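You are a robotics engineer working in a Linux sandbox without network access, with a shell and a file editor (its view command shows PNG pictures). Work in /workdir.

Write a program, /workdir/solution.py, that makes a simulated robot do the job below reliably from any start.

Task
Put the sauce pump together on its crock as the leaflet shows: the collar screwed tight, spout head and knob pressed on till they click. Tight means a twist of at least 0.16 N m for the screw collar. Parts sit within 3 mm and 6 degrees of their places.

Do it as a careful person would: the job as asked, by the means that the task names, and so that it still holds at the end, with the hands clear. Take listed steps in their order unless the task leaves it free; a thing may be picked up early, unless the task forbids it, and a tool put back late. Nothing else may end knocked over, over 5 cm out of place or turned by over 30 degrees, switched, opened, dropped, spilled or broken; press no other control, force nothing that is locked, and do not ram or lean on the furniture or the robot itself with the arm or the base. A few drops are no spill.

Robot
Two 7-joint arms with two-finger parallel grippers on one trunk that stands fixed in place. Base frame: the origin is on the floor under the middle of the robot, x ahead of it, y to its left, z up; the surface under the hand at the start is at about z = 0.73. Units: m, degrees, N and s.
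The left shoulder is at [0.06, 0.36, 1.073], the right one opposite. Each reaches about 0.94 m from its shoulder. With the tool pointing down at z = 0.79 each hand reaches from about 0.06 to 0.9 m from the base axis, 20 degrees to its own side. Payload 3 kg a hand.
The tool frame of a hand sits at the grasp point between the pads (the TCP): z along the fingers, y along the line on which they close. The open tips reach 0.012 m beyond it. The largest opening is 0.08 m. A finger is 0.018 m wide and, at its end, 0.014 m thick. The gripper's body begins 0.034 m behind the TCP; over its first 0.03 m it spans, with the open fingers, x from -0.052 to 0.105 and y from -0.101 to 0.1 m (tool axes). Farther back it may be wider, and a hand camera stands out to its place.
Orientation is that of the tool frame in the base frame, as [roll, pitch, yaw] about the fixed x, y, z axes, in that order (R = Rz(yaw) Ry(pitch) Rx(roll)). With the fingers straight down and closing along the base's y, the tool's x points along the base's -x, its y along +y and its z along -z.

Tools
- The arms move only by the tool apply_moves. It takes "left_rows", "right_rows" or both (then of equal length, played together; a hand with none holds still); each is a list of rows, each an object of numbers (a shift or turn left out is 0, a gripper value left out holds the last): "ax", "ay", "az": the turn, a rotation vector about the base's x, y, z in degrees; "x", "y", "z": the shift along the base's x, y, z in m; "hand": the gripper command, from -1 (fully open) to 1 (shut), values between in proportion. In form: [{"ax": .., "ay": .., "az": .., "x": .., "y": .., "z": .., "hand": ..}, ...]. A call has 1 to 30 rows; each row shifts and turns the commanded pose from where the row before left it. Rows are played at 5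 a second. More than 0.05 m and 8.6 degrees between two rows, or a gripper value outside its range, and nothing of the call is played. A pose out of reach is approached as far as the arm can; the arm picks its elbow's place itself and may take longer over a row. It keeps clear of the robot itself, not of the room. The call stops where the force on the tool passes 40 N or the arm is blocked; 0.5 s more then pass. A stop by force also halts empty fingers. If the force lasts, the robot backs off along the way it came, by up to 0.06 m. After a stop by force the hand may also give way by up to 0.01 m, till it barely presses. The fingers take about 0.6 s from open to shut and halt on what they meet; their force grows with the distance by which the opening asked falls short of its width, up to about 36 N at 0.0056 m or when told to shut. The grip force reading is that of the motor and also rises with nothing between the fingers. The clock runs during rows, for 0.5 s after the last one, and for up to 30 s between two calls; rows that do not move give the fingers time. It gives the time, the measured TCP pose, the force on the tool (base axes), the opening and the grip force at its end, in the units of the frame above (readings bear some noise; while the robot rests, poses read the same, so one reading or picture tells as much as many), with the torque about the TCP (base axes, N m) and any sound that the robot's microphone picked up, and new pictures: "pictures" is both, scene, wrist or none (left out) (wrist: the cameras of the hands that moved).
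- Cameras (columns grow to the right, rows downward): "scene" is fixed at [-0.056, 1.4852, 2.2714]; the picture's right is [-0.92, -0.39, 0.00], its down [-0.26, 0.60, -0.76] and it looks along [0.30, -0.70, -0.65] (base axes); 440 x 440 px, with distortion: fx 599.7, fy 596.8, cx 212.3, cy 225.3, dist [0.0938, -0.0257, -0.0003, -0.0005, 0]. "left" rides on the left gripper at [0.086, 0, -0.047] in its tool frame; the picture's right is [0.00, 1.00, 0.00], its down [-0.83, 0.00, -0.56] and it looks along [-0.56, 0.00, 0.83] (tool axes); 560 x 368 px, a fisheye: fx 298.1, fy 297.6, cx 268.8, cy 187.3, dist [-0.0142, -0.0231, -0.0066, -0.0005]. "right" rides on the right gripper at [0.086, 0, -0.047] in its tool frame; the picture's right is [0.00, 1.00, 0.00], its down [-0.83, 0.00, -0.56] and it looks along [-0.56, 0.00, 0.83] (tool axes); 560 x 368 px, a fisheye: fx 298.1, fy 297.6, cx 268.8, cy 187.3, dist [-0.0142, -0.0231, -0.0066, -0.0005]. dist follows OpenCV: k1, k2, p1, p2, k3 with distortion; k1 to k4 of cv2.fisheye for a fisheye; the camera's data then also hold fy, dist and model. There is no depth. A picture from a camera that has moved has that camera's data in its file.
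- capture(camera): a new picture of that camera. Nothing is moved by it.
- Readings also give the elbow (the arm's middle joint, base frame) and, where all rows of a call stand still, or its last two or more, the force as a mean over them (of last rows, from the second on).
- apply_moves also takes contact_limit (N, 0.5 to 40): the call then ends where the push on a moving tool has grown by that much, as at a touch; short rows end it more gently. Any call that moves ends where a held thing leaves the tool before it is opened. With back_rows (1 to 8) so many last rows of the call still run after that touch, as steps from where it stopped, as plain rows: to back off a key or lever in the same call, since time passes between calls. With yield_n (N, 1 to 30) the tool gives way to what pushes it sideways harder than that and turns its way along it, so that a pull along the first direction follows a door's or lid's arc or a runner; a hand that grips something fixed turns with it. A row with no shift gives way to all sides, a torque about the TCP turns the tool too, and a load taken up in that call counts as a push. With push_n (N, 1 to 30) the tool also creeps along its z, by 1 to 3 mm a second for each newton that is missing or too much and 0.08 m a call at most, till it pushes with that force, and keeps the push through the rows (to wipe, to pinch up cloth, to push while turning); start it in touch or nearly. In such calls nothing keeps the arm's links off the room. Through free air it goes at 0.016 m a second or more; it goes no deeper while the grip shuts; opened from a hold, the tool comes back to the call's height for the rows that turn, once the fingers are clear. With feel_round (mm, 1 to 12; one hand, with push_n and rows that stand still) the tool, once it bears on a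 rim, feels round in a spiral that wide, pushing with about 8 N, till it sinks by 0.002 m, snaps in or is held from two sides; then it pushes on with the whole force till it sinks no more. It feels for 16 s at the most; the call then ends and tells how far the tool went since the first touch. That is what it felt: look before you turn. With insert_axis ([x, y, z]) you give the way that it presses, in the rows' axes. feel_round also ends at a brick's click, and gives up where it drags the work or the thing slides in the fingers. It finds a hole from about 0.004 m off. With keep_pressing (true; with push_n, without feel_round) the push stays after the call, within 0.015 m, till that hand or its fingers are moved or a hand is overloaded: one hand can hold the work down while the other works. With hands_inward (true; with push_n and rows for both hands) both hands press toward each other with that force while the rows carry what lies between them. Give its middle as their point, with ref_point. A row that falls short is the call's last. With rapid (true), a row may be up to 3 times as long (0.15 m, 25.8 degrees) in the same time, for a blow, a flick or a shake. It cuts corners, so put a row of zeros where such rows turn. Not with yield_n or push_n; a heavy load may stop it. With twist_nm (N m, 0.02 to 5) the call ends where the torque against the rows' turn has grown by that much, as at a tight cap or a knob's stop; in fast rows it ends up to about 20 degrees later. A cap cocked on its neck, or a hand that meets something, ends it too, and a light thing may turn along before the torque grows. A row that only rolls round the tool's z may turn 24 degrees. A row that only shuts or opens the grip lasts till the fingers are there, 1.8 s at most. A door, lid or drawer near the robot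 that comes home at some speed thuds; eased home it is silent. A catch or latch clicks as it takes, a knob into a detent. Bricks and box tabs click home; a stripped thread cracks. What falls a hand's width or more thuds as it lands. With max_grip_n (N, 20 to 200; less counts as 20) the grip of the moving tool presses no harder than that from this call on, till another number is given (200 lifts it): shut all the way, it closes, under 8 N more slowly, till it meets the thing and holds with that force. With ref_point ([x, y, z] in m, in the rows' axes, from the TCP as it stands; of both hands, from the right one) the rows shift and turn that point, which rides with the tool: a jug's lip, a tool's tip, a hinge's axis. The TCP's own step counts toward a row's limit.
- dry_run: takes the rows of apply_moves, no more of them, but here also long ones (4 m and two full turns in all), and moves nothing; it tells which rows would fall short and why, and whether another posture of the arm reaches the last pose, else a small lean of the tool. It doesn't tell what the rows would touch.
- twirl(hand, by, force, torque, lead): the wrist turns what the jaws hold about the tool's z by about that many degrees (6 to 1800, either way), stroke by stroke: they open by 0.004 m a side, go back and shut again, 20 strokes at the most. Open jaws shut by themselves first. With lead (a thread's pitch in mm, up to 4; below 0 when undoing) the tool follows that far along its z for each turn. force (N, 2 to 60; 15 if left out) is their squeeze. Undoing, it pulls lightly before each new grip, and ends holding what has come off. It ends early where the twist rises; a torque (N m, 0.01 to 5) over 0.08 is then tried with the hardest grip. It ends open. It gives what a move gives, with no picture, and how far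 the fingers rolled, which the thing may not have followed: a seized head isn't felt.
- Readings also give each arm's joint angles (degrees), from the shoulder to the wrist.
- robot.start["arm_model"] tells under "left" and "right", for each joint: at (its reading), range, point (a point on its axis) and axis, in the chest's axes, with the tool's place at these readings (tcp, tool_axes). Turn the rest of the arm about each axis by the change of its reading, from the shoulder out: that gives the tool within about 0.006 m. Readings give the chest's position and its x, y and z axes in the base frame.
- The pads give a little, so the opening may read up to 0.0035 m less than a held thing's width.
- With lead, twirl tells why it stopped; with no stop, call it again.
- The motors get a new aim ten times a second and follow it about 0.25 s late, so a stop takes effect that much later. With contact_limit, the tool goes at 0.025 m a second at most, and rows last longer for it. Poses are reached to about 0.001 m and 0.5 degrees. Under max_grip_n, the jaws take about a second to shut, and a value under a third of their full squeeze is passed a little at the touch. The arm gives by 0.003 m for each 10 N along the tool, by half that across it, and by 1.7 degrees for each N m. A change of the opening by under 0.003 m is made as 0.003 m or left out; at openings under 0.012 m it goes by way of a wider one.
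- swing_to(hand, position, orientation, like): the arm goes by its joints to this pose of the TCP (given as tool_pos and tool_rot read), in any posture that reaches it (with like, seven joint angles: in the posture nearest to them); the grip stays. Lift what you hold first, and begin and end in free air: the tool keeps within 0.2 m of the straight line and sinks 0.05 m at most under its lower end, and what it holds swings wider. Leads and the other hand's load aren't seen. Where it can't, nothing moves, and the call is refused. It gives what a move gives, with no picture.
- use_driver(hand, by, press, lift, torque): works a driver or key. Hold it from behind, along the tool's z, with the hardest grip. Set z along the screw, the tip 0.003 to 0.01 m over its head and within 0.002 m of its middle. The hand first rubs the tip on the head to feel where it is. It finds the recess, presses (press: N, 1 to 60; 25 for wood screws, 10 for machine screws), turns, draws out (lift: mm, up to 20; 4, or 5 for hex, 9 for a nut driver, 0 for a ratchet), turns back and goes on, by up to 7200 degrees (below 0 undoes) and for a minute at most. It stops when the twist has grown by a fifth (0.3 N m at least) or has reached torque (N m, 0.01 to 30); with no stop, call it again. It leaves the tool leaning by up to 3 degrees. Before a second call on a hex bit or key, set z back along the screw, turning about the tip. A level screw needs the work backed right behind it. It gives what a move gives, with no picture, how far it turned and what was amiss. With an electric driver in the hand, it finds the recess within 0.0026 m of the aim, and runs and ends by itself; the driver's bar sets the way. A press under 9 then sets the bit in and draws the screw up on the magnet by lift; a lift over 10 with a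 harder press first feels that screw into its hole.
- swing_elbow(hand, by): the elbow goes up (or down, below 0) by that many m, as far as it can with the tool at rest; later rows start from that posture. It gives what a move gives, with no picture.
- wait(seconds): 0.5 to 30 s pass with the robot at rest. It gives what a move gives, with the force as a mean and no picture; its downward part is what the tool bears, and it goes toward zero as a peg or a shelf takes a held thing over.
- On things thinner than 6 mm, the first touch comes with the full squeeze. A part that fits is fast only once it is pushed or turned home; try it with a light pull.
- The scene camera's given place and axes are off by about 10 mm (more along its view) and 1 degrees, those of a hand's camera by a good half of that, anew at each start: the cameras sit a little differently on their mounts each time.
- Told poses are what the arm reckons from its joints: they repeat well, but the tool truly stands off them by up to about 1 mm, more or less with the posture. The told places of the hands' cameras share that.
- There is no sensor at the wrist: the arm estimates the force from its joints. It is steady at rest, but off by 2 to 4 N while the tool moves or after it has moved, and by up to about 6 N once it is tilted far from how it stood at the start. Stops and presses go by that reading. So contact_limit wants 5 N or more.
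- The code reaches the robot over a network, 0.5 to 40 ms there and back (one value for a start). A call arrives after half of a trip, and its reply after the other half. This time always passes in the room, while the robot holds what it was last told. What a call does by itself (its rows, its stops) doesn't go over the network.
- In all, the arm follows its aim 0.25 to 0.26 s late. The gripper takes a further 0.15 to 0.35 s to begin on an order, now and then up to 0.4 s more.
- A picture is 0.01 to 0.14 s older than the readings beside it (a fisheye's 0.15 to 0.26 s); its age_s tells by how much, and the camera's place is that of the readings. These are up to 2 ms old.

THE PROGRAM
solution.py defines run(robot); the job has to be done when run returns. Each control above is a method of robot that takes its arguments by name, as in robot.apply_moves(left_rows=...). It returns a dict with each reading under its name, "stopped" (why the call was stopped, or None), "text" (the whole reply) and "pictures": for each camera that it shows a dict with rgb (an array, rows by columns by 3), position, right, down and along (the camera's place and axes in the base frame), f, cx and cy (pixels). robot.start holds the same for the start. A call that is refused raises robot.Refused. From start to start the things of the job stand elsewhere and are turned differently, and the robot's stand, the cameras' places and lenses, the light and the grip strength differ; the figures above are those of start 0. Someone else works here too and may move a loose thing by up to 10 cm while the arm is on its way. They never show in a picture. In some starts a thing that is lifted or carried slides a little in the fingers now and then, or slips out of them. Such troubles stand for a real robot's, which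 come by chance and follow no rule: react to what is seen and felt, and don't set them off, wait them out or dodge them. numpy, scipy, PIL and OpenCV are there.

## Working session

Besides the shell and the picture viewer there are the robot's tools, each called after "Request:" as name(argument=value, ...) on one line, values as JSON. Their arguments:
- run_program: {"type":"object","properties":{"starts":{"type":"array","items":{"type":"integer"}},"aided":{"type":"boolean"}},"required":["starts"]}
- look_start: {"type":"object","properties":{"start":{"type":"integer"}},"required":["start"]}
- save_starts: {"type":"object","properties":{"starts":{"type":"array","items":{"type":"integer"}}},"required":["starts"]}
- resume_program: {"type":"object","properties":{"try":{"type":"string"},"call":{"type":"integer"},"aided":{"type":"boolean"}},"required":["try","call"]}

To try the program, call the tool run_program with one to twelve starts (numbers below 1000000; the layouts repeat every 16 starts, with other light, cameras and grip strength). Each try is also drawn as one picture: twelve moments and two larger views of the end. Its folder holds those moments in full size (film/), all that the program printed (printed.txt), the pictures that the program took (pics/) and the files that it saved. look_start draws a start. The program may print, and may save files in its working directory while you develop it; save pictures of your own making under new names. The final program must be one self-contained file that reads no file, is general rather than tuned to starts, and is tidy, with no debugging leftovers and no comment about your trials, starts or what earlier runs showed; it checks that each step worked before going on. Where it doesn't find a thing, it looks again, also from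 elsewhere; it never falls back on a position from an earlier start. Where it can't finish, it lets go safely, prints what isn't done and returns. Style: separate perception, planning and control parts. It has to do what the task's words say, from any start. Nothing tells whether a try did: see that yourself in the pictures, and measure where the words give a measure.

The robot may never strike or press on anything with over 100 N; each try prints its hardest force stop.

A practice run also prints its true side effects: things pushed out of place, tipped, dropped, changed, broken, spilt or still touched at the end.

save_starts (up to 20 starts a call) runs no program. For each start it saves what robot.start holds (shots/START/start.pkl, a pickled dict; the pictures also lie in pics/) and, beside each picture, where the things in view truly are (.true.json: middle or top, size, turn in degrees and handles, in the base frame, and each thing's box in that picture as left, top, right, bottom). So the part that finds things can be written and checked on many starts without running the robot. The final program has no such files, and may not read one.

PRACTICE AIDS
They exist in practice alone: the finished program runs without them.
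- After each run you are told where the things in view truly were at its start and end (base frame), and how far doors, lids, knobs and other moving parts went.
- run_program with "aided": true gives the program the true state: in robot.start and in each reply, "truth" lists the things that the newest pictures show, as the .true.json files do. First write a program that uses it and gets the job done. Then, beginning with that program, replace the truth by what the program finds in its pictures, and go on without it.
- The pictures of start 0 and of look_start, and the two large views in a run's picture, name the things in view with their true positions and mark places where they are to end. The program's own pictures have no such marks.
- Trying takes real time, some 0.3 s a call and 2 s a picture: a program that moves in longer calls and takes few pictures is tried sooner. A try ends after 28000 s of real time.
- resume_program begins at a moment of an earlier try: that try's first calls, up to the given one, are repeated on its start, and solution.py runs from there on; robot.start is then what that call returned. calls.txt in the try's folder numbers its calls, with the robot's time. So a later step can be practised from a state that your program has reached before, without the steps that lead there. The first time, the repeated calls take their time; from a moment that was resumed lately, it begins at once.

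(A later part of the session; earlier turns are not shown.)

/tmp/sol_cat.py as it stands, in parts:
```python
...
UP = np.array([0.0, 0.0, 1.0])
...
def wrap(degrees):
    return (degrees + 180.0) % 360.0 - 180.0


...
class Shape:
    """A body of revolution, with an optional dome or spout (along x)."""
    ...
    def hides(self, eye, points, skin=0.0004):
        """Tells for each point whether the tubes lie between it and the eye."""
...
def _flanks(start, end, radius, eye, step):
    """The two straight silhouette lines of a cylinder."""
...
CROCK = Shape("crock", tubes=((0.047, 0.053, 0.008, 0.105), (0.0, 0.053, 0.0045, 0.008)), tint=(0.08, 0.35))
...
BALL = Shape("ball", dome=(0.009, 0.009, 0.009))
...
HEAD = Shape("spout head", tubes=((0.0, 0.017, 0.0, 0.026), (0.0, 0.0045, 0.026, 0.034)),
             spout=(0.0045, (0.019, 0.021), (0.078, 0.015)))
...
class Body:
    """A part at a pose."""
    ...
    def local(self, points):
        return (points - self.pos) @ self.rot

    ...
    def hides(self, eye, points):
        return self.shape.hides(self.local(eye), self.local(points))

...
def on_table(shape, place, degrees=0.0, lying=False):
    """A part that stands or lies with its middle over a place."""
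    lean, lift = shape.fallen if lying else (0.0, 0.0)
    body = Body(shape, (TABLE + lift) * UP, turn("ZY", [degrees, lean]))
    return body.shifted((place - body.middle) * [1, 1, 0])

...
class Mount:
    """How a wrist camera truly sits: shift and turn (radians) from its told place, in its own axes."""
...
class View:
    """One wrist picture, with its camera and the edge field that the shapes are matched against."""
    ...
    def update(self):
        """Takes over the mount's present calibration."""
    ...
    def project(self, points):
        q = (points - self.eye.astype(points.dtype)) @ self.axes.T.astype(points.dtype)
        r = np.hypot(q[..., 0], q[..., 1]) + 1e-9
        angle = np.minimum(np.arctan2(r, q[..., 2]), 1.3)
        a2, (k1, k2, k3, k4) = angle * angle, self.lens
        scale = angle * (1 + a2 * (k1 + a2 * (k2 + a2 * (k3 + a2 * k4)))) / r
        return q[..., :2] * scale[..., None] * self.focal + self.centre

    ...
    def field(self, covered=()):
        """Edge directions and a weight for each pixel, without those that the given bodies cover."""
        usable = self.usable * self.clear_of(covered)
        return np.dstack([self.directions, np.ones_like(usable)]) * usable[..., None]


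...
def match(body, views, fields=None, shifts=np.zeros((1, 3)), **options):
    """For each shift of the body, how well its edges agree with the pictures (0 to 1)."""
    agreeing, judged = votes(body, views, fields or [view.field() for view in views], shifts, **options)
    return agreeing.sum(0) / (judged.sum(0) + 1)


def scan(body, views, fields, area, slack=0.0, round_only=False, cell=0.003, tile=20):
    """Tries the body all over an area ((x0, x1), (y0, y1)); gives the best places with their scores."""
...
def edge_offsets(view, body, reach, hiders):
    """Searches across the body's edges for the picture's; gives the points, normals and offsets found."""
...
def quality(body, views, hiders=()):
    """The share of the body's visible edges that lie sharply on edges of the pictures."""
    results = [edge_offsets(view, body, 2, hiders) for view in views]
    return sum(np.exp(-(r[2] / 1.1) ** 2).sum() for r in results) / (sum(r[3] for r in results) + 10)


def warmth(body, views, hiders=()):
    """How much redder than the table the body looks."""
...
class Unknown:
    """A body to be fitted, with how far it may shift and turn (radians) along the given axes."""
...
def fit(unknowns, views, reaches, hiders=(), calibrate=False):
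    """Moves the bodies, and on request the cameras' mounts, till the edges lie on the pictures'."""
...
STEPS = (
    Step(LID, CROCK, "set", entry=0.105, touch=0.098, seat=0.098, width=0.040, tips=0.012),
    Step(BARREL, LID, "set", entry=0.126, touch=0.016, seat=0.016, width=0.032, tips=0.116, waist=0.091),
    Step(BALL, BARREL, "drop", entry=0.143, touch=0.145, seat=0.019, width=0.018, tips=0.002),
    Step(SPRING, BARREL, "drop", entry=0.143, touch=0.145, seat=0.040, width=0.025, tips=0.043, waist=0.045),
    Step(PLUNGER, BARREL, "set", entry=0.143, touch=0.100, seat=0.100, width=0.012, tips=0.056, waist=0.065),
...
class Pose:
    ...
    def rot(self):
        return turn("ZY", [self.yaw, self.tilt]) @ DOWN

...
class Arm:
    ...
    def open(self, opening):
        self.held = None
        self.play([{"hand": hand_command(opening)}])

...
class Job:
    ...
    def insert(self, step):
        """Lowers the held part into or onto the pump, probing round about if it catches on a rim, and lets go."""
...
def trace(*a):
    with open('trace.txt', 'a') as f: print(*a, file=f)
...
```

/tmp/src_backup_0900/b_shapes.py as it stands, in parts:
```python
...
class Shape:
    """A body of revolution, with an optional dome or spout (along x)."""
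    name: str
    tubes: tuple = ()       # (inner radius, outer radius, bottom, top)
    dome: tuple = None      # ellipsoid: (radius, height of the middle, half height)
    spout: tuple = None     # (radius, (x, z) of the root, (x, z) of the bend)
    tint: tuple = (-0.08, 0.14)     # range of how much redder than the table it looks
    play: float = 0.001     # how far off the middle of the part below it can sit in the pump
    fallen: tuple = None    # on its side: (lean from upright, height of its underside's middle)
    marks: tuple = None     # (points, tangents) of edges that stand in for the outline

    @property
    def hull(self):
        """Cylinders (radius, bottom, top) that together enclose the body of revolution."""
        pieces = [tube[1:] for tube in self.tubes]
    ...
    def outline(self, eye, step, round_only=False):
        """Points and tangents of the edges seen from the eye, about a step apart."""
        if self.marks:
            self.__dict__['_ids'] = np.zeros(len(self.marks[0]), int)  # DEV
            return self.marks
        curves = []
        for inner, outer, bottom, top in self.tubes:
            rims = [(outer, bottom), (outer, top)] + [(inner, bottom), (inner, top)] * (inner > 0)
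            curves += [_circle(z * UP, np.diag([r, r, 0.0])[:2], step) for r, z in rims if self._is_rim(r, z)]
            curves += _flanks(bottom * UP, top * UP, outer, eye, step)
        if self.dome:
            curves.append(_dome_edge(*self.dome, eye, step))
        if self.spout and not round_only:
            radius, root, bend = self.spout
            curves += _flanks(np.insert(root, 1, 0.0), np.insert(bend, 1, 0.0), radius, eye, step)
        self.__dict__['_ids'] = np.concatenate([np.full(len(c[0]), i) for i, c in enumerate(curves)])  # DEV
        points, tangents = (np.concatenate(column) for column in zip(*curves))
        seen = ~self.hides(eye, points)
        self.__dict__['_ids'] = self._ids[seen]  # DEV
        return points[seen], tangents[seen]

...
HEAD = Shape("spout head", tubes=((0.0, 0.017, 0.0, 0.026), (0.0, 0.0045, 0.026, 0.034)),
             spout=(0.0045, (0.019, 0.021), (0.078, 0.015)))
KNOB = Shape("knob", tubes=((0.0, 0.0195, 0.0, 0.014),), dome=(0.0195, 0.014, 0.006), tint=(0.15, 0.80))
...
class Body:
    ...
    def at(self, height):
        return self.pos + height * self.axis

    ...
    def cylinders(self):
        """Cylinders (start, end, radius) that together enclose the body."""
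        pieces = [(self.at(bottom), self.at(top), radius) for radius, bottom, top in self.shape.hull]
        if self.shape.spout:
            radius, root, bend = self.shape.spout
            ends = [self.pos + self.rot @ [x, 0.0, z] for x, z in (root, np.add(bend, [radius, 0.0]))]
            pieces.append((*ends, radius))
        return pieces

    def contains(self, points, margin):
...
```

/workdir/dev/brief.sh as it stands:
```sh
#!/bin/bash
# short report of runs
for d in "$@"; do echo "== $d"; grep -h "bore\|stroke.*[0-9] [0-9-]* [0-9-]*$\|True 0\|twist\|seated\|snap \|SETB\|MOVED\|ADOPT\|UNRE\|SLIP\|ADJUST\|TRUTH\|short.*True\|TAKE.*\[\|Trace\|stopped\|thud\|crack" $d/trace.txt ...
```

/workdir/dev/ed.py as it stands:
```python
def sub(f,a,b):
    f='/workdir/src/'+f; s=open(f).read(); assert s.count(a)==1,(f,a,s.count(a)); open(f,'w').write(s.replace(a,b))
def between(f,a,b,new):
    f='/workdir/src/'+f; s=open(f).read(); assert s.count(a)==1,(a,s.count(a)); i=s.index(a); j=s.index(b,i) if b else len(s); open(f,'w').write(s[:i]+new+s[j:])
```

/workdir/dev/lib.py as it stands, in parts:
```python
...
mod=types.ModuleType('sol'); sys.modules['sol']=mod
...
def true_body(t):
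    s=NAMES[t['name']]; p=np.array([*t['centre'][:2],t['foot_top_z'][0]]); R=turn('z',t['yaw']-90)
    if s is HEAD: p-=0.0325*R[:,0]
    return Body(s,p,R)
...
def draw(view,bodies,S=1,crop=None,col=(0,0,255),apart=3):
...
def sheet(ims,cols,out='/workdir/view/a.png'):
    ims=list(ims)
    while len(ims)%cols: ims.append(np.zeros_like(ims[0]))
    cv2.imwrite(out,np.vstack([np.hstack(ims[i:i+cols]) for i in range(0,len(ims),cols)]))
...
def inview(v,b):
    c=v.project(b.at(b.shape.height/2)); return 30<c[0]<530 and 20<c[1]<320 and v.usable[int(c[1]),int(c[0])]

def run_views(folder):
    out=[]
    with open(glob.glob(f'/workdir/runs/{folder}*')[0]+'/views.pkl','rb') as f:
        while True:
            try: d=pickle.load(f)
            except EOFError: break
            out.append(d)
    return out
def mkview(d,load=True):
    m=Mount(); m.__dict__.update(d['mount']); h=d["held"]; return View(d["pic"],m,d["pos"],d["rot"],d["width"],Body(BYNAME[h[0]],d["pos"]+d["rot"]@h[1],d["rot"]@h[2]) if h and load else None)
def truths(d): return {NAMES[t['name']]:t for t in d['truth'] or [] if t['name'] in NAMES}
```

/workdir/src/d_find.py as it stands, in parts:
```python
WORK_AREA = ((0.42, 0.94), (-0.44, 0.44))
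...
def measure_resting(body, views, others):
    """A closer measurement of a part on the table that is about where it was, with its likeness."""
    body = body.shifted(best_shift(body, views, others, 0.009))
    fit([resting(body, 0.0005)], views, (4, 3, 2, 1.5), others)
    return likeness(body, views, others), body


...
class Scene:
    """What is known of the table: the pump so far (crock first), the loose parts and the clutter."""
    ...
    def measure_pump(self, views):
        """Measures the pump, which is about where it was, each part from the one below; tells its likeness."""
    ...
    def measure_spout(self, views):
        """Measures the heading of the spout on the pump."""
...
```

Request:
run_program(starts=[36,37,46,32], aided=true)

```text
start 36: the program ran to its end; ended at 665 s after 409 calls; force stops 0; side effects: none; picture: runs/022_start36/film.png
truly, at the start (base frame, m): sauce crock middle [0.771, 0.049, 0.782], turned -94.0 degrees; crock lid middle [0.739, 0.22, 0.744], turned 179.0 degrees; pump barrel middle [0.627, 0.016, 0.794], turned -49.0 degrees; valve ball middle [0.547, 0.209, 0.739], turned 166.0 degrees; pump spring middle [0.673, 0.085, 0.76], turned -51.0 degrees; pump plunger middle [0.601, 0.087, 0.774], turned 45.0 degrees; screw collar middle [0.607, 0.254, 0.747], turned 103.0 degrees; spout head middle [0.766, -0.087, 0.747], turned -59.0 degrees; push knob middle [0.639, 0.324, 0.74], turned 13.0 degrees; crank grip middle [0.65, 0.425, 0.752], turned -90.0 degrees; small parts board middle [0.6, -0.088, 0.742], turned -90.0 degrees; churn crank middle [0.6, 0.535, 0.753], turned -90.0 degrees; crank nut middle [0.72, 0.425, 0.741], turned -90.0 degrees; large tier middle [0.61, -0.297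, 0.743], turned -90.0 degrees; can lid middle [0.7, 0.53, 0.743], turned -90.0 degrees
truly, at the end (base frame, m): sauce crock middle [0.775, 0.052, 0.782], turned -100.0 degrees; crock lid middle [0.775, 0.052, 0.842], turned 142.0 degrees; pump plunger middle [0.774, 0.053, 0.874], turned -128.0 degrees; screw collar middle [0.775, 0.052, 0.859], turned 77.0 degrees; spout head middle [0.742, 0.059, 0.923], turned -101.0 degrees; push knob middle [0.774, 0.052, 0.942], turned -107.0 degrees; tier spacer middle [0.59, -0.508, 0.738], turned -90.0 degrees; tier spacer middle [0.59, -0.428, 0.738], turned -90.0 degrees; churn crank middle [0.6, 0.535, 0.753], turned -90.0 degrees; crank grip middle [0.65, 0.425, 0.752], turned -90.0 degrees; large tier middle [0.61, -0.297, 0.743], turned -90.0 degrees
The pump is put together.

start 37: the program ran to its end; ended at 629 s after 371 calls; force stops 0; side effects: none; picture: runs/022_start37/film.png
truly, at the start (base frame, m): sauce crock middle [0.742, -0.022, 0.782], turned 8.0 degrees; crock lid middle [0.737, 0.139, 0.744], turned -42.0 degrees; pump barrel middle [0.518, -0.06, 0.794], turned -3.0 degrees; valve ball middle [0.489, -0.157, 0.739], turned 159.0 degrees; pump spring middle [0.519, 0.057, 0.76], turned 143.0 degrees; pump plunger middle [0.776, -0.164, 0.774], turned -110.0 degrees; screw collar middle [0.619, 0.15, 0.747], turned -92.0 degrees; spout head middle [0.607, -0.035, 0.747], turned -98.0 degrees; push knob middle [0.502, 0.144, 0.74], turned -43.0 degrees; small parts board middle [0.55, -0.187, 0.742], turned -90.0 degrees; crank grip middle [0.6, 0.325, 0.752], turned -90.0 degrees; crank nut middle [0.67, 0.325, 0.741], turned -90.0 degrees; large tier middle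 [0.56, -0.397, 0.743], turned -90.0 degrees; churn crank middle [0.55, 0.435, 0.753], turned -90.0 degrees; fountain basin middle [0.73, -0.382, 0.745], turned -90.0 degrees; can lid middle [0.65, 0.43, 0.743], turned -90.0 degrees
truly, at the end (base frame, m): sauce crock middle [0.741, -0.021, 0.782], turned 6.0 degrees; crock lid middle [0.74, -0.022, 0.842], turned -78.0 degrees; pump barrel middle [0.74, -0.022, 0.809], turned -35.0 degrees; valve ball middle [0.74, -0.022, 0.758], turned -168.0 degrees; pump spring middle [0.741, -0.022, 0.8], turned 111.0 degrees; pump plunger middle [0.74, -0.022, 0.874], turned -141.0 degrees; screw collar middle [0.74, -0.022, 0.859], turned -130.0 degrees; spout head middle [0.744, -0.054, 0.924], turned 6.0 degrees; push knob middle [0.74, -0.022, 0.942], turned -49.0 degrees; tier spacer middle [0.54, -0.527, 0.738], turned -90.0 degrees; churn crank middle [0.55, 0.435, 0.753], turned -90.0 degrees; large tier middle [0.56, -0.397, 0.743], turned -90.0 degrees; tier spacer middle [0.54, -0.607, 0.738], turned -90.0 degrees; crank grip middle [0.6, 0.325, 0.752], turned -90.0 degrees; can lid middle [0.65, 0.43, 0.743], turned -90.0 degrees; churn bridge middle [0.65, 0.54, 0.737], turned 0.0 degrees
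The pump is put together.

start 46: the program ran to its end; ended at 673 s after 395 calls; force stops 0; side effects: none; picture: runs/022_start46/film.png
truly, at the start (base frame, m): sauce crock middle [0.702, 0.101, 0.782], turned -93.0 degrees; crock lid middle [0.784, 0.265, 0.744], turned -49.0 degrees; pump barrel middle [0.537, -0.106, 0.794], turned -67.0 degrees; valve ball middle [0.553, 0.267, 0.739], turned 91.0 degrees; pump spring middle [0.763, -0.002, 0.76], turned -119.0 degrees; pump plunger middle [0.727, -0.087, 0.774], turned -138.0 degrees; screw collar middle [0.634, 0.211, 0.747], turned -22.0 degrees; spout head middle [0.809, 0.119, 0.747], turned -171.0 degrees; push knob middle [0.61, 0.292, 0.74], turned -21.0 degrees; large tier middle [0.61, -0.247, 0.743], turned -90.0 degrees; small parts board middle [0.6, -0.037, 0.742], turned -90.0 degrees; fountain basin middle [0.78, -0.232, 0.745], turned -90.0 degrees; tier spacer middle [0.59, -0.377, 0.738], turned -90.0 degrees; crank grip middle [0.65, 0.475, 0.752], turned -90.0 degrees
truly, at the end (base frame, m): sauce crock middle [0.706, 0.1, 0.782], turned -101.0 degrees; crock lid middle [0.705, 0.1, 0.842], turned -95.0 degrees; pump plunger middle [0.705, 0.1, 0.874], turned 156.0 degrees; screw collar middle [0.705, 0.1, 0.859], turned -58.0 degrees; spout head middle [0.674, 0.105, 0.923], turned -100.0 degrees; push knob middle [0.705, 0.1, 0.942], turned -22.0 degrees; tier spacer middle [0.59, -0.457, 0.738], turned -90.0 degrees; tier spacer middle [0.59, -0.377, 0.738], turned -90.0 degrees; churn crank middle [0.6, 0.585, 0.753], turned -90.0 degrees; crank grip middle [0.65, 0.475, 0.752], turned -90.0 degrees
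The pump is put together.

start 32: the program ran to its end; ended at 496 s after 240 calls; force stops 0; side effects: none; picture: runs/022_start32/film.png
truly, at the start (base frame, m): sauce crock middle [0.723, -0.07, 0.782], turned -4.0 degrees; crock lid middle [0.763, 0.221, 0.744], turned 38.0 degrees; pump barrel middle [0.66, 0.057, 0.794], turned -87.0 degrees; valve ball middle [0.863, -0.16, 0.739], turned 121.0 degrees; pump spring middle [0.53, -0.123, 0.76], turned 54.0 degrees; pump plunger middle [0.582, -0.048, 0.774], turned 165.0 degrees; screw collar middle [0.625, 0.194, 0.747], turned -126.0 degrees; spout head middle [0.555, 0.079, 0.747], turned -118.0 degrees; push knob middle [0.764, 0.104, 0.74], turned -103.0 degrees; crank grip middle [0.65, 0.375, 0.752], turned -90.0 degrees; crank nut middle [0.72, 0.375, 0.741], turned -90.0 degrees; small parts board middle [0.6, -0.138, 0.742], turned -90.0 degrees; churn crank middle [0.6, 0.485, 0.753], turned -90.0 degrees; can lid middle [0.7, 0.48, 0.743], turned -90.0 degrees; large tier middle [0.61, -0.347, 0.743], turned -90.0 degrees; churn bridge middle [0.7, 0.59, 0.737], turned 0.0 degrees
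truly, at the end (base frame, m): sauce crock middle [0.723, -0.07, 0.782], turned -4.0 degrees; crock lid middle [0.723, -0.071, 0.842], turned -59.0 degrees; pump barrel middle [0.724, -0.071, 0.809], turned -97.0 degrees; valve ball middle [0.863, -0.16, 0.739], turned 121.0 degrees; pump spring middle [0.53, -0.123, 0.76], turned 54.0 degrees; pump plunger middle [0.582, -0.048, 0.774], turned 165.0 degrees; screw collar middle [0.625, 0.194, 0.747], turned -126.0 degrees; spout head middle [0.555, 0.079, 0.747], turned -118.0 degrees; push knob middle [0.764, 0.104, 0.74], turned -103.0 degrees; tier spacer middle [0.59, -0.478, 0.738], turned -90.0 degrees; churn crank middle [0.6, 0.485, 0.753], turned -90.0 degrees; tier spacer middle [0.59, -0.558, 0.738], turned -90.0 degrees; large tier middle [0.61, -0.347, 0.743], turned -90.0 degrees; crank grip middle [0.65, 0.375, 0.752], turned -90.0 degrees
Setback: the left arm was stopped: stopped in row 5 (left hand): the force on the tool changed by as much as was asked; the commanded pose now lies on the row's line, as far along as the tool got
Setback: the left arm was stopped: stopped in row 4 (left hand): the force on the tool changed by as much as was asked; the commanded pose now lies on the row's line, as far along as the tool got
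Setback: the left arm doesn't reach [0.66 0.02 1.  ]
Setback: the left arm doesn't reach [0.66 0.02 1.  ]
Setback: the left arm doesn't reach [0.66 0.02 1.  ]
Not done: ball, spring, plunger, collar, spout head, knob
```

```bash
cd /workdir; dev/brief.sh runs/022_start3[67] runs/022_start46; sed -n '/TAKE ball/,$p' runs/022_start32/trace.txt | grep -v "cands\|survey" | cut -c1-260 | head -70
```

```text
== runs/022_start36
  bore change 0.243
  bore same 0.019
  bore change 0.232
  stroke 84 154.5 True 0.884 2 -3 -6 3 5 19 30 32 32 40 46 28
  snap ['heard: snap'] 0.011 0.0061 0.0095 [0.2 0.7 5.1] [-0.8 -1.5 12.3]
     twist 5.0 spout  err [ 1.6 -1.3 -0. ] spin -4.0 #332
ADJUST spout head left Pose(pos=array([0.77557705, 0.05208355, 0.923     ]), yaw=np.float64(-33.282459792797596), tilt=0) 4.996390366529937
     twist -6.1 spout  err [ 1.  -0.8 -0. ] spin 1.6 #348
ADJUST spout head left Pose(pos=array([0.77536552, 0.05240543, 0.923     ]), yaw=np.float64(-24.266858255217315), tilt=0) -6.112184789053401
     twist -0.2 spout  err [ 1.1 -0.7 -0. ] spin 1.7 #364
  snap ['heard: snap'] 0.01 0.0015 0.0053 [-0.2 -0.2  6.2] [-1.3 -0.1 17.8]
     twist -0.2 spout  err [ 0.9 -0.6 -0. ] spin 1.7 #407
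== runs/022_start37
  short -0.4 [-0.7  1.5 -2.2] True
     seated 0.69 dz 1.2 barrel err [-1.1 -0.6  0. ]  #84
   >> call 108 t=212.6 heard: thud
  bore change 0.166
  bore same 0.068
  bore change 0.202
  stroke 84 142.5 True 0.8857 -18 -8 15 1 29 17 35 51 39 31
  snap ['heard: snap'] 0.009 0.0054 0.0097 [-1.6  0.6  7.9] [-2.   0.  13.5]
     twist 0.9 spout  err [-0.1  1.6 -0. ] spin -1.4 #327
  snap ['heard: snap'] 0.009 0.0014 0.005 [0.2 0.4 6. ] [-1.4 -0.5 17.3]
     twist -2.1 spout  err [-0.5  0.1 -0. ] spin 1.6 #369
== runs/022_start46
  short 0.3 [1.2 0.8 0.2] True
   >> call 105 t=195.5 heard: thud
  bore change 0.312
  bore same 0.019
  bore change 0.224
TAKE spout head left -150 5 123 [0.56 0.08 0.73]
  stroke 84 142.5 True 0.8837 5 8 19 23 26 29 46 26 20 30
  snap ['heard: snap'] 0.008 0.0056 0.0093 [0.5 1.5 8. ] [ 0.   1.7 12.2]
     twist 1.4 spout  err [ 1.1 -1.3 -0. ] spin -2.4 #354
  snap ['heard: snap'] 0.006 0.0013 0.0055 [1.  0.7 5.3] [ 0.1  0.  15.1]
     twist 1.0 spout  err [-0.4 -0.7 -0. ] spin -2.0 #393
TAKE ball left 55 -10 170 None
   rest 0.63 ball err [-1.415e+02  5.336e+02 -1.000e-01]  #93
   rest 0.40 ball err [-1.330e+02  5.421e+02 -1.000e-01]  #96
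SETBACK the left arm was stopped: stopped in row 5 (left hand): the force on the tool changed by as much as was asked; the commanded pose now lies on the row's line, as far along as the tool got
   >> call 99 t=None taken
   >> call 100 t=None taken
   TRUTH lid [0.763, 0.221, 0.744] -> [0.723, -0.071, 0.842] tilt 0 yaw -59.0
   TRUTH barrel [0.66, 0.057, 0.794] -> [0.724, -0.071, 0.809] tilt 0 yaw -97.0
   pump 0.82 barrel err [-0.7 -0.6  0. ]  #132
   >> call 136 t=None every row is in reach
   >> call 137 t=None every row is in reach
TAKE ball left 55 -5 171 None
   rest 0.64 ball err [-139.2  532.    -0. ]  #139
   rest 0.41 ball err [-133.   538.8    0. ]  #142
SETBACK the left arm was stopped: stopped in row 4 (left hand): the force on the tool changed by as much as was asked; the commanded pose now lies on the row's line, as far along as the tool got
   >> call 145 t=None taken
   >> call 146 t=None taken
   TRUTH lid [0.763, 0.221, 0.744] -> [0.723, -0.071, 0.842] tilt 0 yaw -59.0
   TRUTH barrel [0.66, 0.057, 0.794] -> [0.724, -0.071, 0.809] tilt 0 yaw -97.0
   >> call 174 t=379.9 left hand out of reach, approached as far as the arm can: row 10 (row 10: joint 1, 7 at its end (1 is at the shoulder); short by 0.008 m and 5.0 degrees)
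   >> call 175 t=380.7 left hand out of reach, approached as far as the arm can: row 1 (row 1: joint 1, 7 at its end (1 is at the shoulder); short by 0.01 m and 6.0 degrees)
   >> call 176 t=381.4 left hand out of reach, approached as far as the arm can: row 1 (row 1: joint 1, 7 at its end (1 is at the shoulder); short by 0.01 m and 6.0 degrees)
SETBACK the left arm doesn't reach [0.66 0.02 1.  ]
   >> call 177 t=None taken
   >> call 178 t=None taken
   TRUTH lid [0.763, 0.221, 0.744] -> [0.723, -0.071, 0.842] tilt 0 yaw -59.0
   TRUTH barrel [0.66, 0.057, 0.794] -> [0.724, -0.071, 0.809] tilt 0 yaw -97.0
   >> call 204 t=434.0 left hand out of reach, approached as far as the arm can: row 10 (row 10: joint 1, 7 at its end (1 is at the shoulder); short by 0.008 m and 5.0 degrees)
   >> call 205 t=434.7 left hand out of reach, approached as far as the arm can: row 1 (row 1: joint 1, 7 at its end (1 is at the shoulder); short by 0.01 m and 6.0 degrees)
   >> call 206 t=435.5 left hand out of reach, approached as far as the arm can: row 1 (row 1: joint 1, 7 at its end (1 is at the shoulder); short by 0.01 m and 6.0 degrees)
SETBACK the left arm doesn't reach [0.66 0.02 1.  ]
   >> call 207 t=None taken
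   >> call 208 t=None taken
   TRUTH lid [0.763, 0.221, 0.744] -> [0.723, -0.071, 0.842] tilt 0 yaw -59.0
   TRUTH barrel [0.66, 0.057, 0.794] -> [0.724, -0.071, 0.809] tilt 0 yaw -97.0
   >> call 234 t=490.7 left hand out of reach, approached as far as the arm can: row 10 (row 10: joint 1, 7 at its end (1 is at the shoulder); short by 0.008 m and 5.0 degrees)
   >> call 235 t=491.4 left hand out of reach, approached as far as the arm can: row 1 (row 1: joint 1, 7 at its end (1 is at the shoulder); short by 0.01 m and 6.0 degrees)
   >> call 236 t=492.1 left hand out of reach, approached as far as the arm can: row 1 (row 1: joint 1, 7 at its end (1 is at the shoulder); short by 0.01 m and 6.0 degrees)
SETBACK the left arm doesn't reach [0.66 0.02 1.  ]
   >> call 237 t=None taken
   >> call 238 t=None taken
   TRUTH lid [0.763, 0.221, 0.744] -> [0.723, -0.071, 0.842] tilt 0 yaw -59.0
   TRUTH barrel [0.66, 0.057, 0.794] -> [0.724, -0.071, 0.809] tilt 0 yaw -97.0
```

View /workdir/runs/022_start32/film.png

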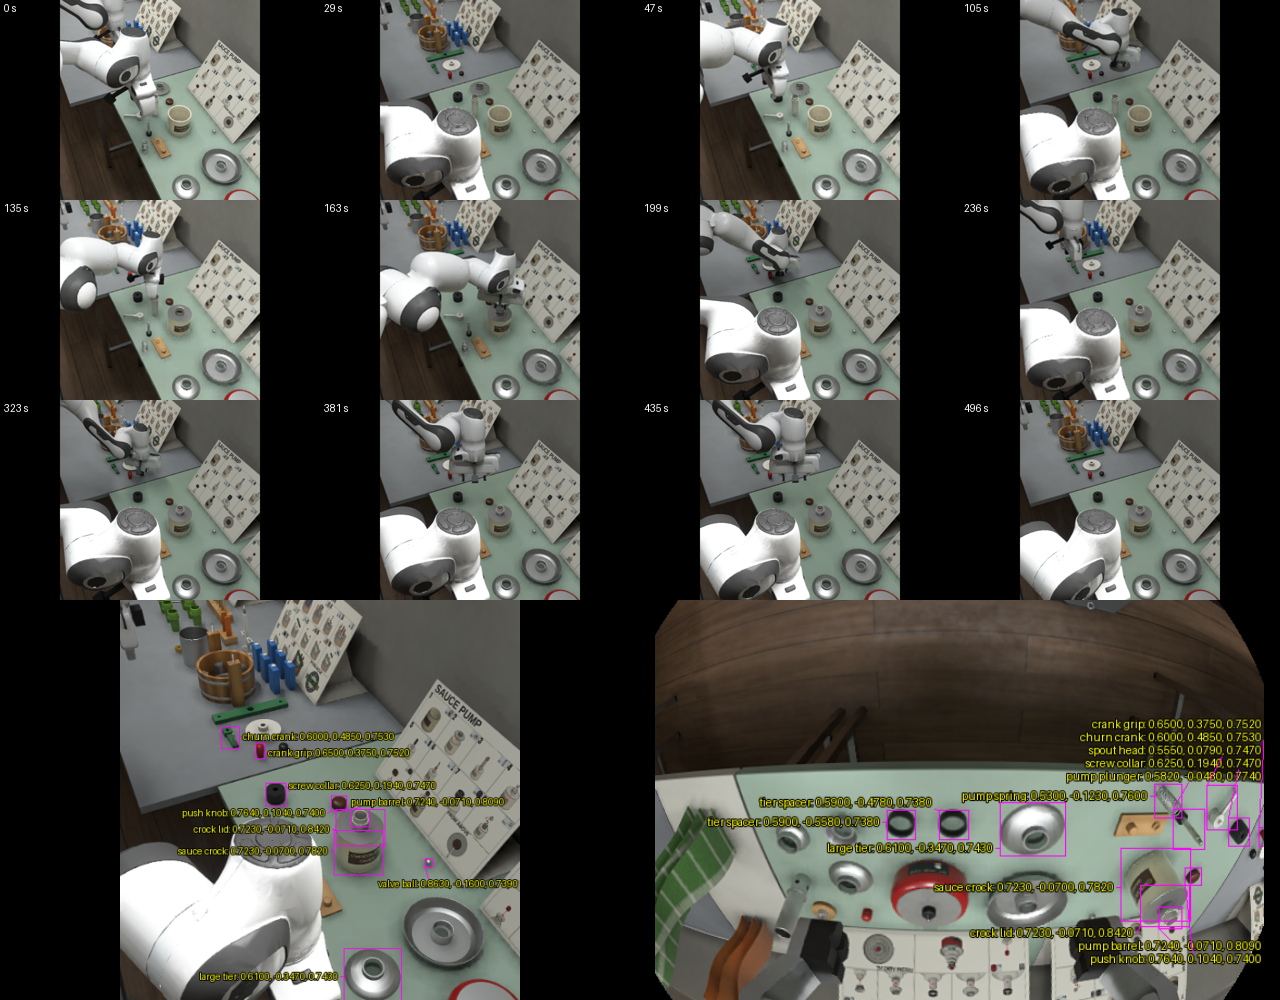

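```bash
cd /workdir; grep "cands ball\|survey ball" runs/02[12]*/trace.txt | cut -c1-150; cd dev; cat > t27.py <<'EOF'
from lib import *
ims=[]
for run,call in (('022_start36',332),('022_start36',364),('021_start1',371),('022_start46',354)):
    D=[d for d in run_views(run) if d['call']<=call][-3:]
    for d in D:
        T=truths(d); v=mkview(d)
        t=T[HEAD]; b=true_body(t); print(run,d['call'],d['arm'],t['yaw'],t['tilt'],b.pos.round(4),true_body(T[CROCK]).pos)
        c=v.project(b.pos+b.rot@[.035,0,.02]); ims.append(draw(v,[b],2,(int(c[0])-110,int(c[1])-80,int(c[0])+110,int(c[1])+80),apart=5))
sheet(ims,3)
EOF
rm -f ../view/a.png; python t27.py
```

```text
runs/021_start1/trace.txt:cands ball False [0.64, 0.42, 0.0]
runs/021_start1/trace.txt:   survey ball err [-0.4 -0.5  0.2]  #27
runs/021_start2/trace.txt:cands ball False [0.66, 0.43, 0.02]
runs/021_start2/trace.txt:   survey ball err [ 0.6 -0.4  0. ]  #27
runs/022_start32/trace.txt:cands ball False [0.44, 0.0, -0.02]
runs/022_start32/trace.txt:   survey ball err [-1.463e+02  5.421e+02 -1.000e-01]  #27
runs/022_start32/trace.txt:cands ball False [0.43, 0.0, -0.03]
runs/022_start32/trace.txt:   survey ball err [-144.2  540.8    0. ]  #129
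runs/022_start36/trace.txt:cands ball False [0.66, 0.43, 0.0]
runs/022_start36/trace.txt:   survey ball err [-0.3  0.9  0. ]  #27
runs/022_start37/trace.txt:cands ball False [0.63, 0.51, 0.0]
runs/022_start37/trace.txt:   survey ball err [-0.1  0.5  0. ]  #27
runs/022_start46/trace.txt:cands ball False [0.67, 0.02, 0.0]
runs/022_start46/trace.txt:   survey ball err [-0.5 -0.3  0.1]  #27
022_start36 328 left -100.0 0 [0.774  0.0534 0.906 ] [0.775 0.052 0.73 ]
022_start36 330 left -100.0 0 [0.774  0.0534 0.906 ] [0.775 0.052 0.73 ]
022_start36 332 left -100.0 0 [0.774  0.0534 0.906 ] [0.775 0.052 0.73 ]
022_start36 360 left -101.0 0 [0.7739 0.0528 0.906 ] [0.775 0.052 0.73 ]
022_start36 362 left -101.0 0 [0.7739 0.0528 0.906 ] [0.775 0.052 0.73 ]
022_start36 364 left -101.0 0 [0.7739 0.0528 0.906 ] [0.775 0.052 0.73 ]
021_start1 361 left 64.0 2 [0.6958 0.1492 0.906 ] [0.697 0.149 0.73 ]
021_start1 366 right 64.0 2 [0.6958 0.1492 0.906 ] [0.697 0.149 0.73 ]
021_start1 371 left 64.0 2 [0.6958 0.1492 0.906 ] [0.697 0.149 0.73 ]
022_start46 350 left -100.0 0 [0.705  0.0994 0.906 ] [0.706 0.1   0.73 ]
022_start46 352 left -100.0 0 [0.705  0.0994 0.906 ] [0.706 0.1   0.73 ]
022_start46 354 left -100.0 0 [0.705  0.0994 0.906 ] [0.706 0.1   0.73 ]
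```

View /workdir/view/a.png

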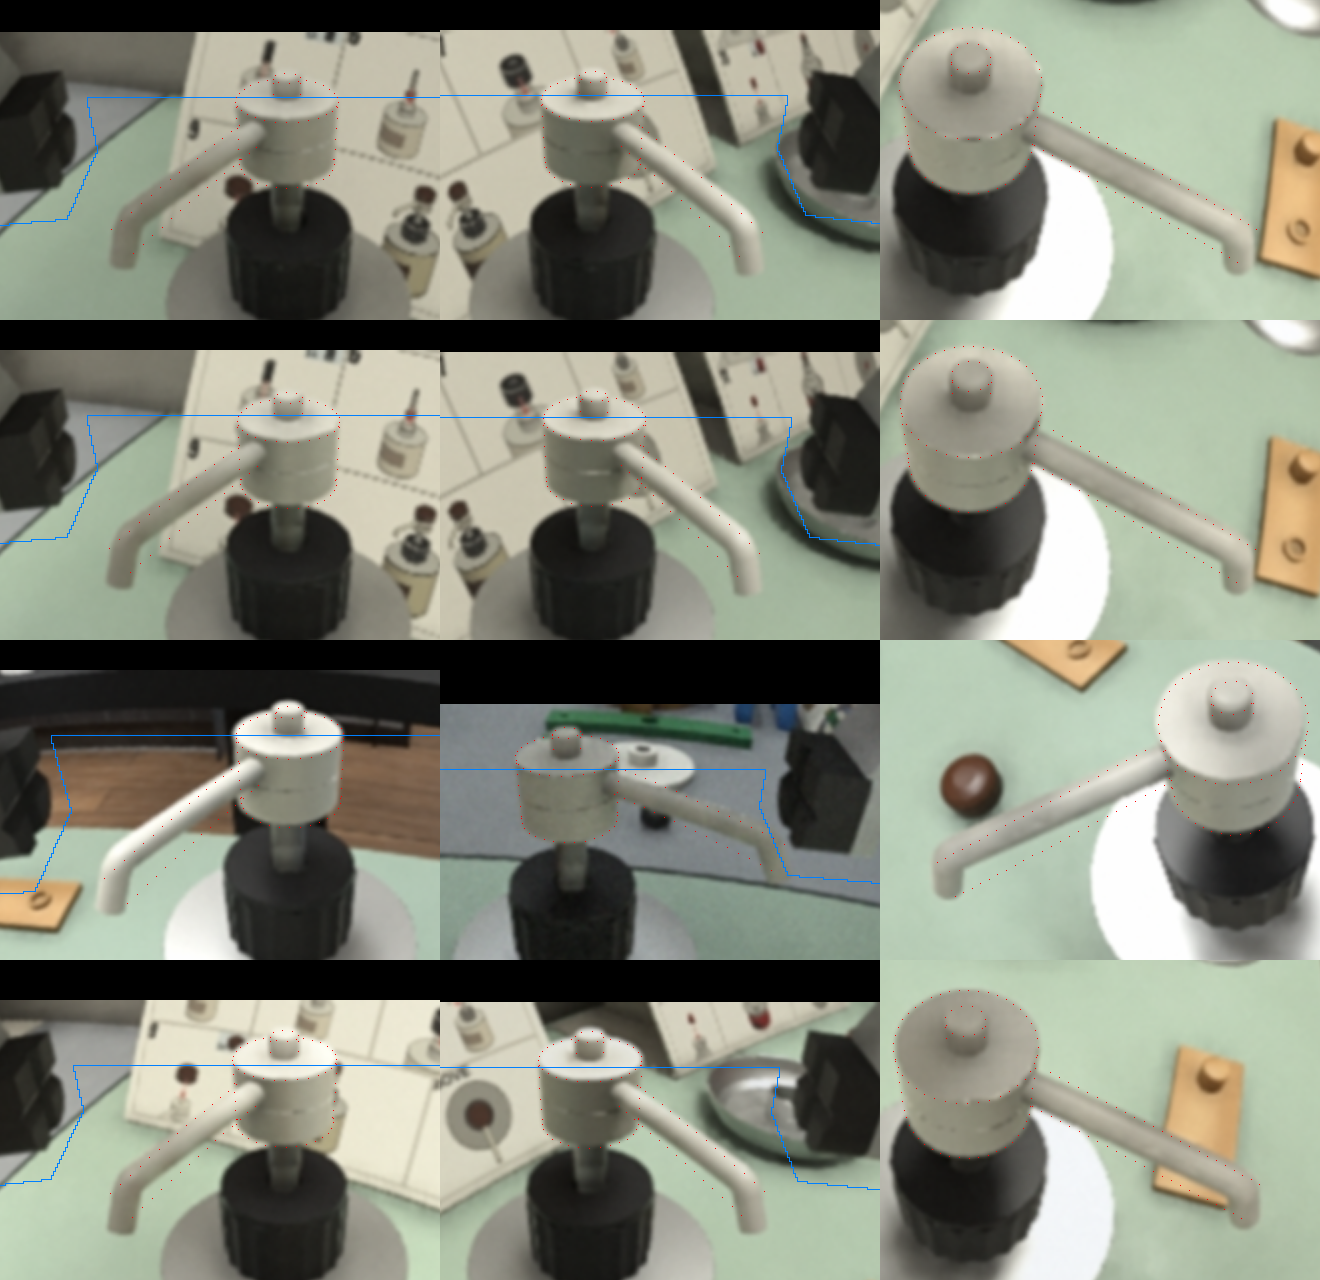

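```bash
cd /workdir/dev; cat > t28.py <<'EOF'
from lib import *
data=[]
for run in ('022_start36','022_start37','022_start46','021_start1','021_start2','018_start0','018_start6'):
    for d in run_views(run)[12:]:
        T=truths(d)
        if HEAD not in T or T[HEAD]['tilt'] or d['held']: continue
        v=mkview(d); b=true_body(T[HEAD])
        if np.linalg.norm(v.eye-b.middle)>0.24 or not inview(v,b): continue
        # centre by the round part
        rb=Body(Shape('r',tubes=HEAD.tubes),b.pos.copy()); fit([Unknown(rb,np.array([.001,.001,.0005,1e-4,1e-4,1e-4]))],[v],(3,2,1.5))
        b.pos=rb.pos; data.append((v,b,v.field()))
print(len(data))
def score(r,z0,z1,x0=.022,x1=.074):
    tot=0
    for v,b,f in data:
        cur=mod._flanks(np.array([x0,0,z0]),np.array([x1,0,z1]),r,b.local(v.eye),0.002)
        marks=tuple(np.concatenate(c) for c in zip(*cur))
        if len(marks[0])==0: continue
        keep=~HEAD.hides(b.local(v.eye),marks[0]); marks=(marks[0][keep],marks[1][keep])
        if not keep.any(): continue
        pts,n,off,j=edge_offsets(v,Body(replace(HEAD,marks=marks),b.pos,b.rot),2.5,())
        tot+=np.exp(-(off/1.2)**2).sum()/(j+5)
    return tot/len(data)
from scipy.optimize import minimize
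print(score(.0045,.0207,.0154))
best=max((score(r,a,b),r,a,b) for r in (.0035,.004) for a in (.02,.021,.022) for b in (.015,.016,.017,.018)); print(best)
res=minimize(lambda p:-score(*(p/1000)),np.array(best[1:])*1000,method='Nelder-Mead',options=dict(xatol=.05,fatol=.001,initial_simplex=np.array(best[1:])*1000+np.vstack([np.zeros(3),np.eye(3)*.4]))); print(res.x,res.fun)
EOF
time python t28.py
```

```text
54
0.3434604608401379
(np.float64(0.5976307267969122), 0.004, 0.02, 0.018)
[ 3.95358363 19.3183686  19.12504097] -0.6470974502401245
real	0m9.670s
user	0m8.557s
sys	0m1.106s
```

```bash
cd /workdir/dev; python - <<'EOF'
from ed import *
sub('b_shapes.py','spout=(0.0045, (0.019, 0.021), (0.078, 0.015)))','spout=(0.004, (0.019, 0.0192), (0.078, 0.0192)))')
EOF
cat > t27.py <<'EOF'
from lib import *
ims=[]
for run,call in (('022_start36',332),('022_start46',354)):
    D=[d for d in run_views(run) if d['call']<=call][-3:]
    for d in D:
        T=truths(d); v=mkview(d)
        t=T[HEAD]; b=true_body(t)
        noz=Body(Shape('n',tubes=((0,.004,.003,.019),)),b.pos+b.rot@[.078,0,0])
        c=v.project(b.pos+b.rot@[.055,0,.015]); ims.append(draw(v,[b,noz],4,(int(c[0])-55,int(c[1])-50,int(c[0])+55,int(c[1])+50),apart=3))
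sheet(ims,3)
EOF
rm -f ../view/a.png; python t27.py
```

```text
(no output)
```

View /workdir/view/a.png

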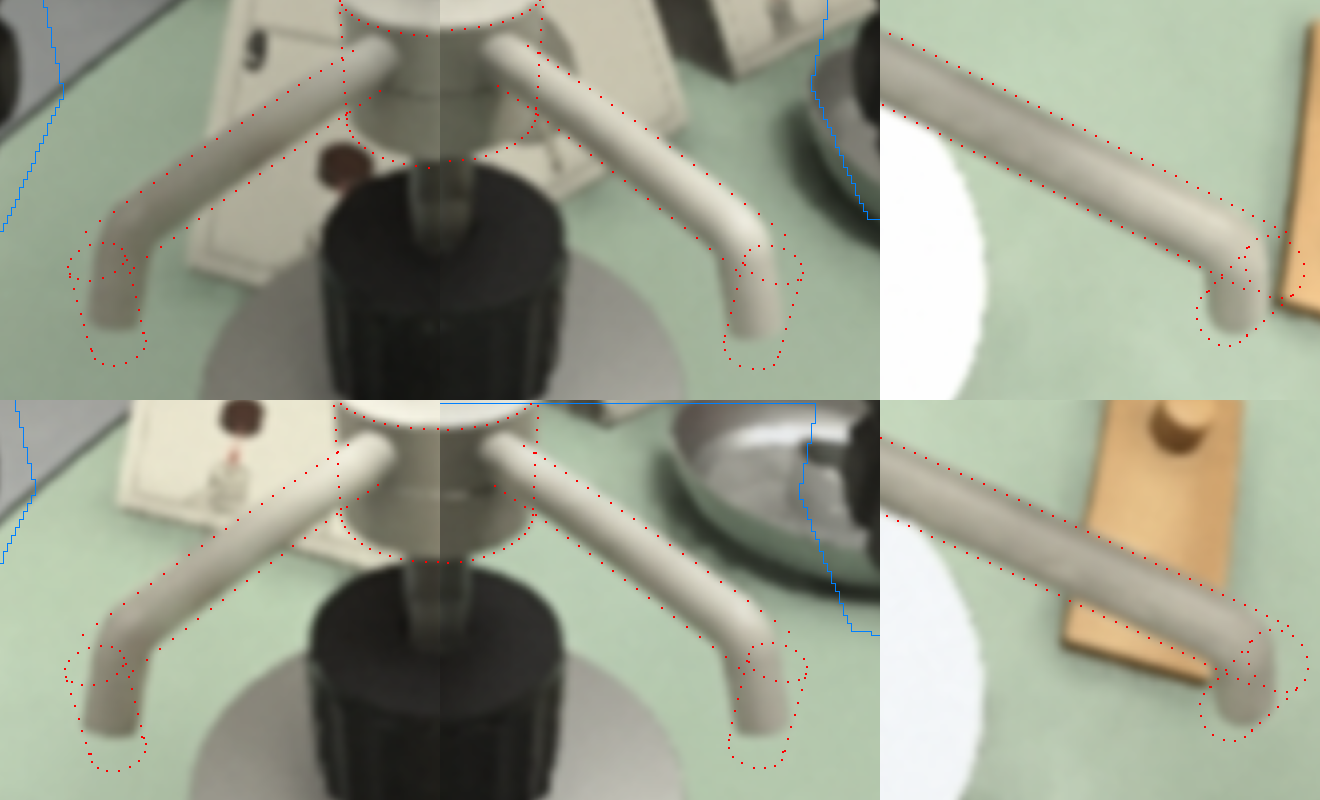

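```bash
cd /workdir/dev; python - <<'EOF'
from ed import *
sub('b_shapes.py','''    spout: tuple = None     # (radius, (x, z) of the root, (x, z) of the bend)
''','''    spout: tuple = ()       # pipes: (radius, start, end)
''')
sub('b_shapes.py','''        if self.spout and not round_only:
            radius, root, bend = self.spout
            curves += _flanks(np.insert(root, 1, 0.0), np.insert(bend, 1, 0.0), radius, eye, step)
''','''        for radius, start, end in () if round_only else self.spout:
            curves += _flanks(np.array(start), np.array(end), radius, eye, step)
''')
sub('b_shapes.py','''        pieces = [(self.at(bottom), self.at(top), radius) for radius, bottom, top in self.shape.hull]
        if self.shape.spout:
            radius, root, bend = self.shape.spout
            ends = [self.pos + self.rot @ [x, 0.0, z] for x, z in (root, np.add(bend, [radius, 0.0]))]
            pieces.append((*ends, radius))
        return pieces
''','''        return ([(self.at(bottom), self.at(top), radius) for radius, bottom, top in self.shape.hull]
                + [(self.pos + self.rot @ start, self.pos + self.rot @ end, radius) for radius, start, end in self.shape.spout])
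''')
sub('b_shapes.py','spout=(0.004, (0.019, 0.0192), (0.078, 0.0192)))','spout=((0.004, (0.019, 0.0, 0.0192), (0.073, 0.0, 0.0192)), (0.0036, (0.074, 0.0, 0.0175), (0.079, 0.0, 0.008))))')
EOF
sed -n '1,/^print(len(data))/p' t28.py > t29.py; cat >> t29.py <<'EOF'
def score(r,x0,x1,z0=.017,z1=.009):
    tot=0
    for v,b,f in data:
        cur=mod._flanks(np.array([x0,0,z0]),np.array([x1,0,z1]),r,b.local(v.eye),0.001)
        marks=tuple(np.concatenate(c) for c in zip(*cur))
        if len(marks[0])==0: continue
        pts,n,off,j=edge_offsets(v,Body(replace(HEAD,marks=marks),b.pos,b.rot),2.5,())
        tot+=np.exp(-(off/1.2)**2).sum()/(j+3)
    return tot/len(data)
from scipy.optimize import minimize
best=max((score(r,a,b),r,a,b) for r in (.003,.0035,.004) for a in (.072,.074,.076,.078) for b in (.076,.078,.08)); print(best)
res=minimize(lambda p:-score(*(p/1000)),np.array(best[1:])*1000,method='Nelder-Mead',options=dict(xatol=.05,fatol=.001,initial_simplex=np.array(best[1:])*1000+np.vstack([np.zeros(3),np.eye(3)*.4]))); print(res.x,res.fun)
EOF
python t29.py
```

```text
54
(np.float64(0.4194777963183536), 0.004, 0.072, 0.078)
[ 3.96944959 72.84058695 77.77322679] -0.4809064908910525
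```

```bash
cd /workdir/dev; python - <<'EOF'
from ed import *
sub('b_shapes.py','spout=((0.004, (0.019, 0.0, 0.0192), (0.073, 0.0, 0.0192)), (0.0036, (0.074, 0.0, 0.0175), (0.079, 0.0, 0.008))))','spout=((0.004, (0.019, 0.0, 0.0192), (0.072, 0.0, 0.0192)), (0.004, (0.0725, 0.0, 0.0175), (0.078, 0.0, 0.0085))))')
EOF
cat > t30.py <<'EOF'
from lib import *
import re
for run in ('022_start36','022_start37','022_start46','021_start1','021_start2'):
    calls=[int(l.split('#')[-1]) for l in open(f'/workdir/runs/{run}/trace.txt') if ' twist ' in l]; A=run_views(run)
    for call in calls:
        D=[d for d in A if d['call']<=call][-3:]; V=[mkview(d) for d in D]; T={}
        for d in D: T.update(truths(d))
        c=true_body(T[CROCK]); S=Scene(); h=true_body(T[HEAD])
        S.pump=[c]+[Body(s.shape,c.pos+s.seat*UP,h.rot) for s in STEPS if s.way!='drop' and (s.shape is not KNOB or KNOB in T and T[KNOB]['centre'][2]>.9)]
        for v in V[:2]: S.measure_pump([v])
        print(run,call,len(S.pump),T[HEAD]['tilt'],[round(wrap(S.measure_spout(vs)-h.heading),1) for vs in (V,V[:2],V[2:])])
EOF
python t30.py
```

```text
022_start36 332 6 0 [-0.1, -0.4, -0.2]
022_start36 348 6 0 [-0.1, -0.4, -0.0]
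022_start36 364 6 0 [0.0, -0.3, 0.2]
022_start36 407 7 0 [0.1, -0.1, 0.4]
022_start37 327 6 0 [-0.0, -0.2, 0.1]
022_start37 369 7 0 [0.0, -0.2, 0.2]
022_start46 354 6 0 [-0.1, -0.5, 0.0]
022_start46 393 7 0 [-0.4, -0.6, -0.0]
021_start1 371 6 2 [-1.5, -2.3, -1.6]
021_start1 391 6 1 [-0.5, 179.5, -0.8]
021_start1 433 7 0 [0.2, -0.2, 0.2]
021_start2 350 6 0 [0.5, 0.3, 0.5]
021_start2 393 7 0 [0.3, 0.4, 0.2]
```

```bash
cd /workdir/dev; cat > t31.py <<'EOF'
from lib import *
def first_survey(run):
    A=run_views(run); D=A[:12]; M={}
    for d in A[12:]:
        if d['arm'] not in M: M[d['arm']]=Mount(); M[d['arm']].__dict__.update(d['mount'])
    T={}
    for d in D: T.update(truths(d))
    return [View(d['pic'],M[d['arm']],d['pos'],d['rot'],d['width']) for d in D],T,D
if __name__=='__main__':
    V,T,D=first_survey('022_start32'); B={s:true_body(t) for s,t in T.items()}; others=[b for s,b in B.items() if s is not BALL]
    ims=[]
    for b in (B[BALL],on_table(BALL,np.array([.717,.382,0]))):
        sc,bb=measure_resting(b,V,others); print(b.pos,bb.pos,sc,match(bb,V,hiders=others),quality(bb,V,others),warmth(bb,V,others))
        for v in V:
            c=v.project(b.middle); ims.append(draw(v,[],4,(int(c[0])-25,int(c[1])-25,int(c[0])+25,int(c[1])+25)) if inview(v,b) else np.zeros((200,200,3),'u1'))
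    print([(round(s,2),b.pos.round(3)) for s,b in scan(on_table(BALL,UP),V,[v.field(others) for v in V],WORK_AREA,round_only=True)])
    sheet(ims,6)
EOF
rm -f ../view/a.png; python t31.py
```

```text
[ 0.863 -0.16   0.73 ] [ 0.86331352 -0.16078109  0.72990839] 0.5564518342952619 [0.50683693] 0.6060667341600882 0.02594134211540222
[0.717 0.382 0.73 ] [0.71554395 0.3767634  0.73004942] 0.49138999071290973 [0.48665945] 0.4961205319901275 0.007635779678821564
[(np.float64(0.65), array([ 0.6  , -0.107,  0.73 ])), (np.float64(0.57), array([ 0.588, -0.044,  0.73 ])), (np.float64(0.51), array([0.72 , 0.379, 0.73 ])), (np.float64(0.5), array([0.75 , 0.103, 0.73 ])), (np.float64(0.48), array([ 0.6 , -0.17,  0.73])), (np.float64(0.47), array([0.768, 0.088, 0.73 ]))]
```

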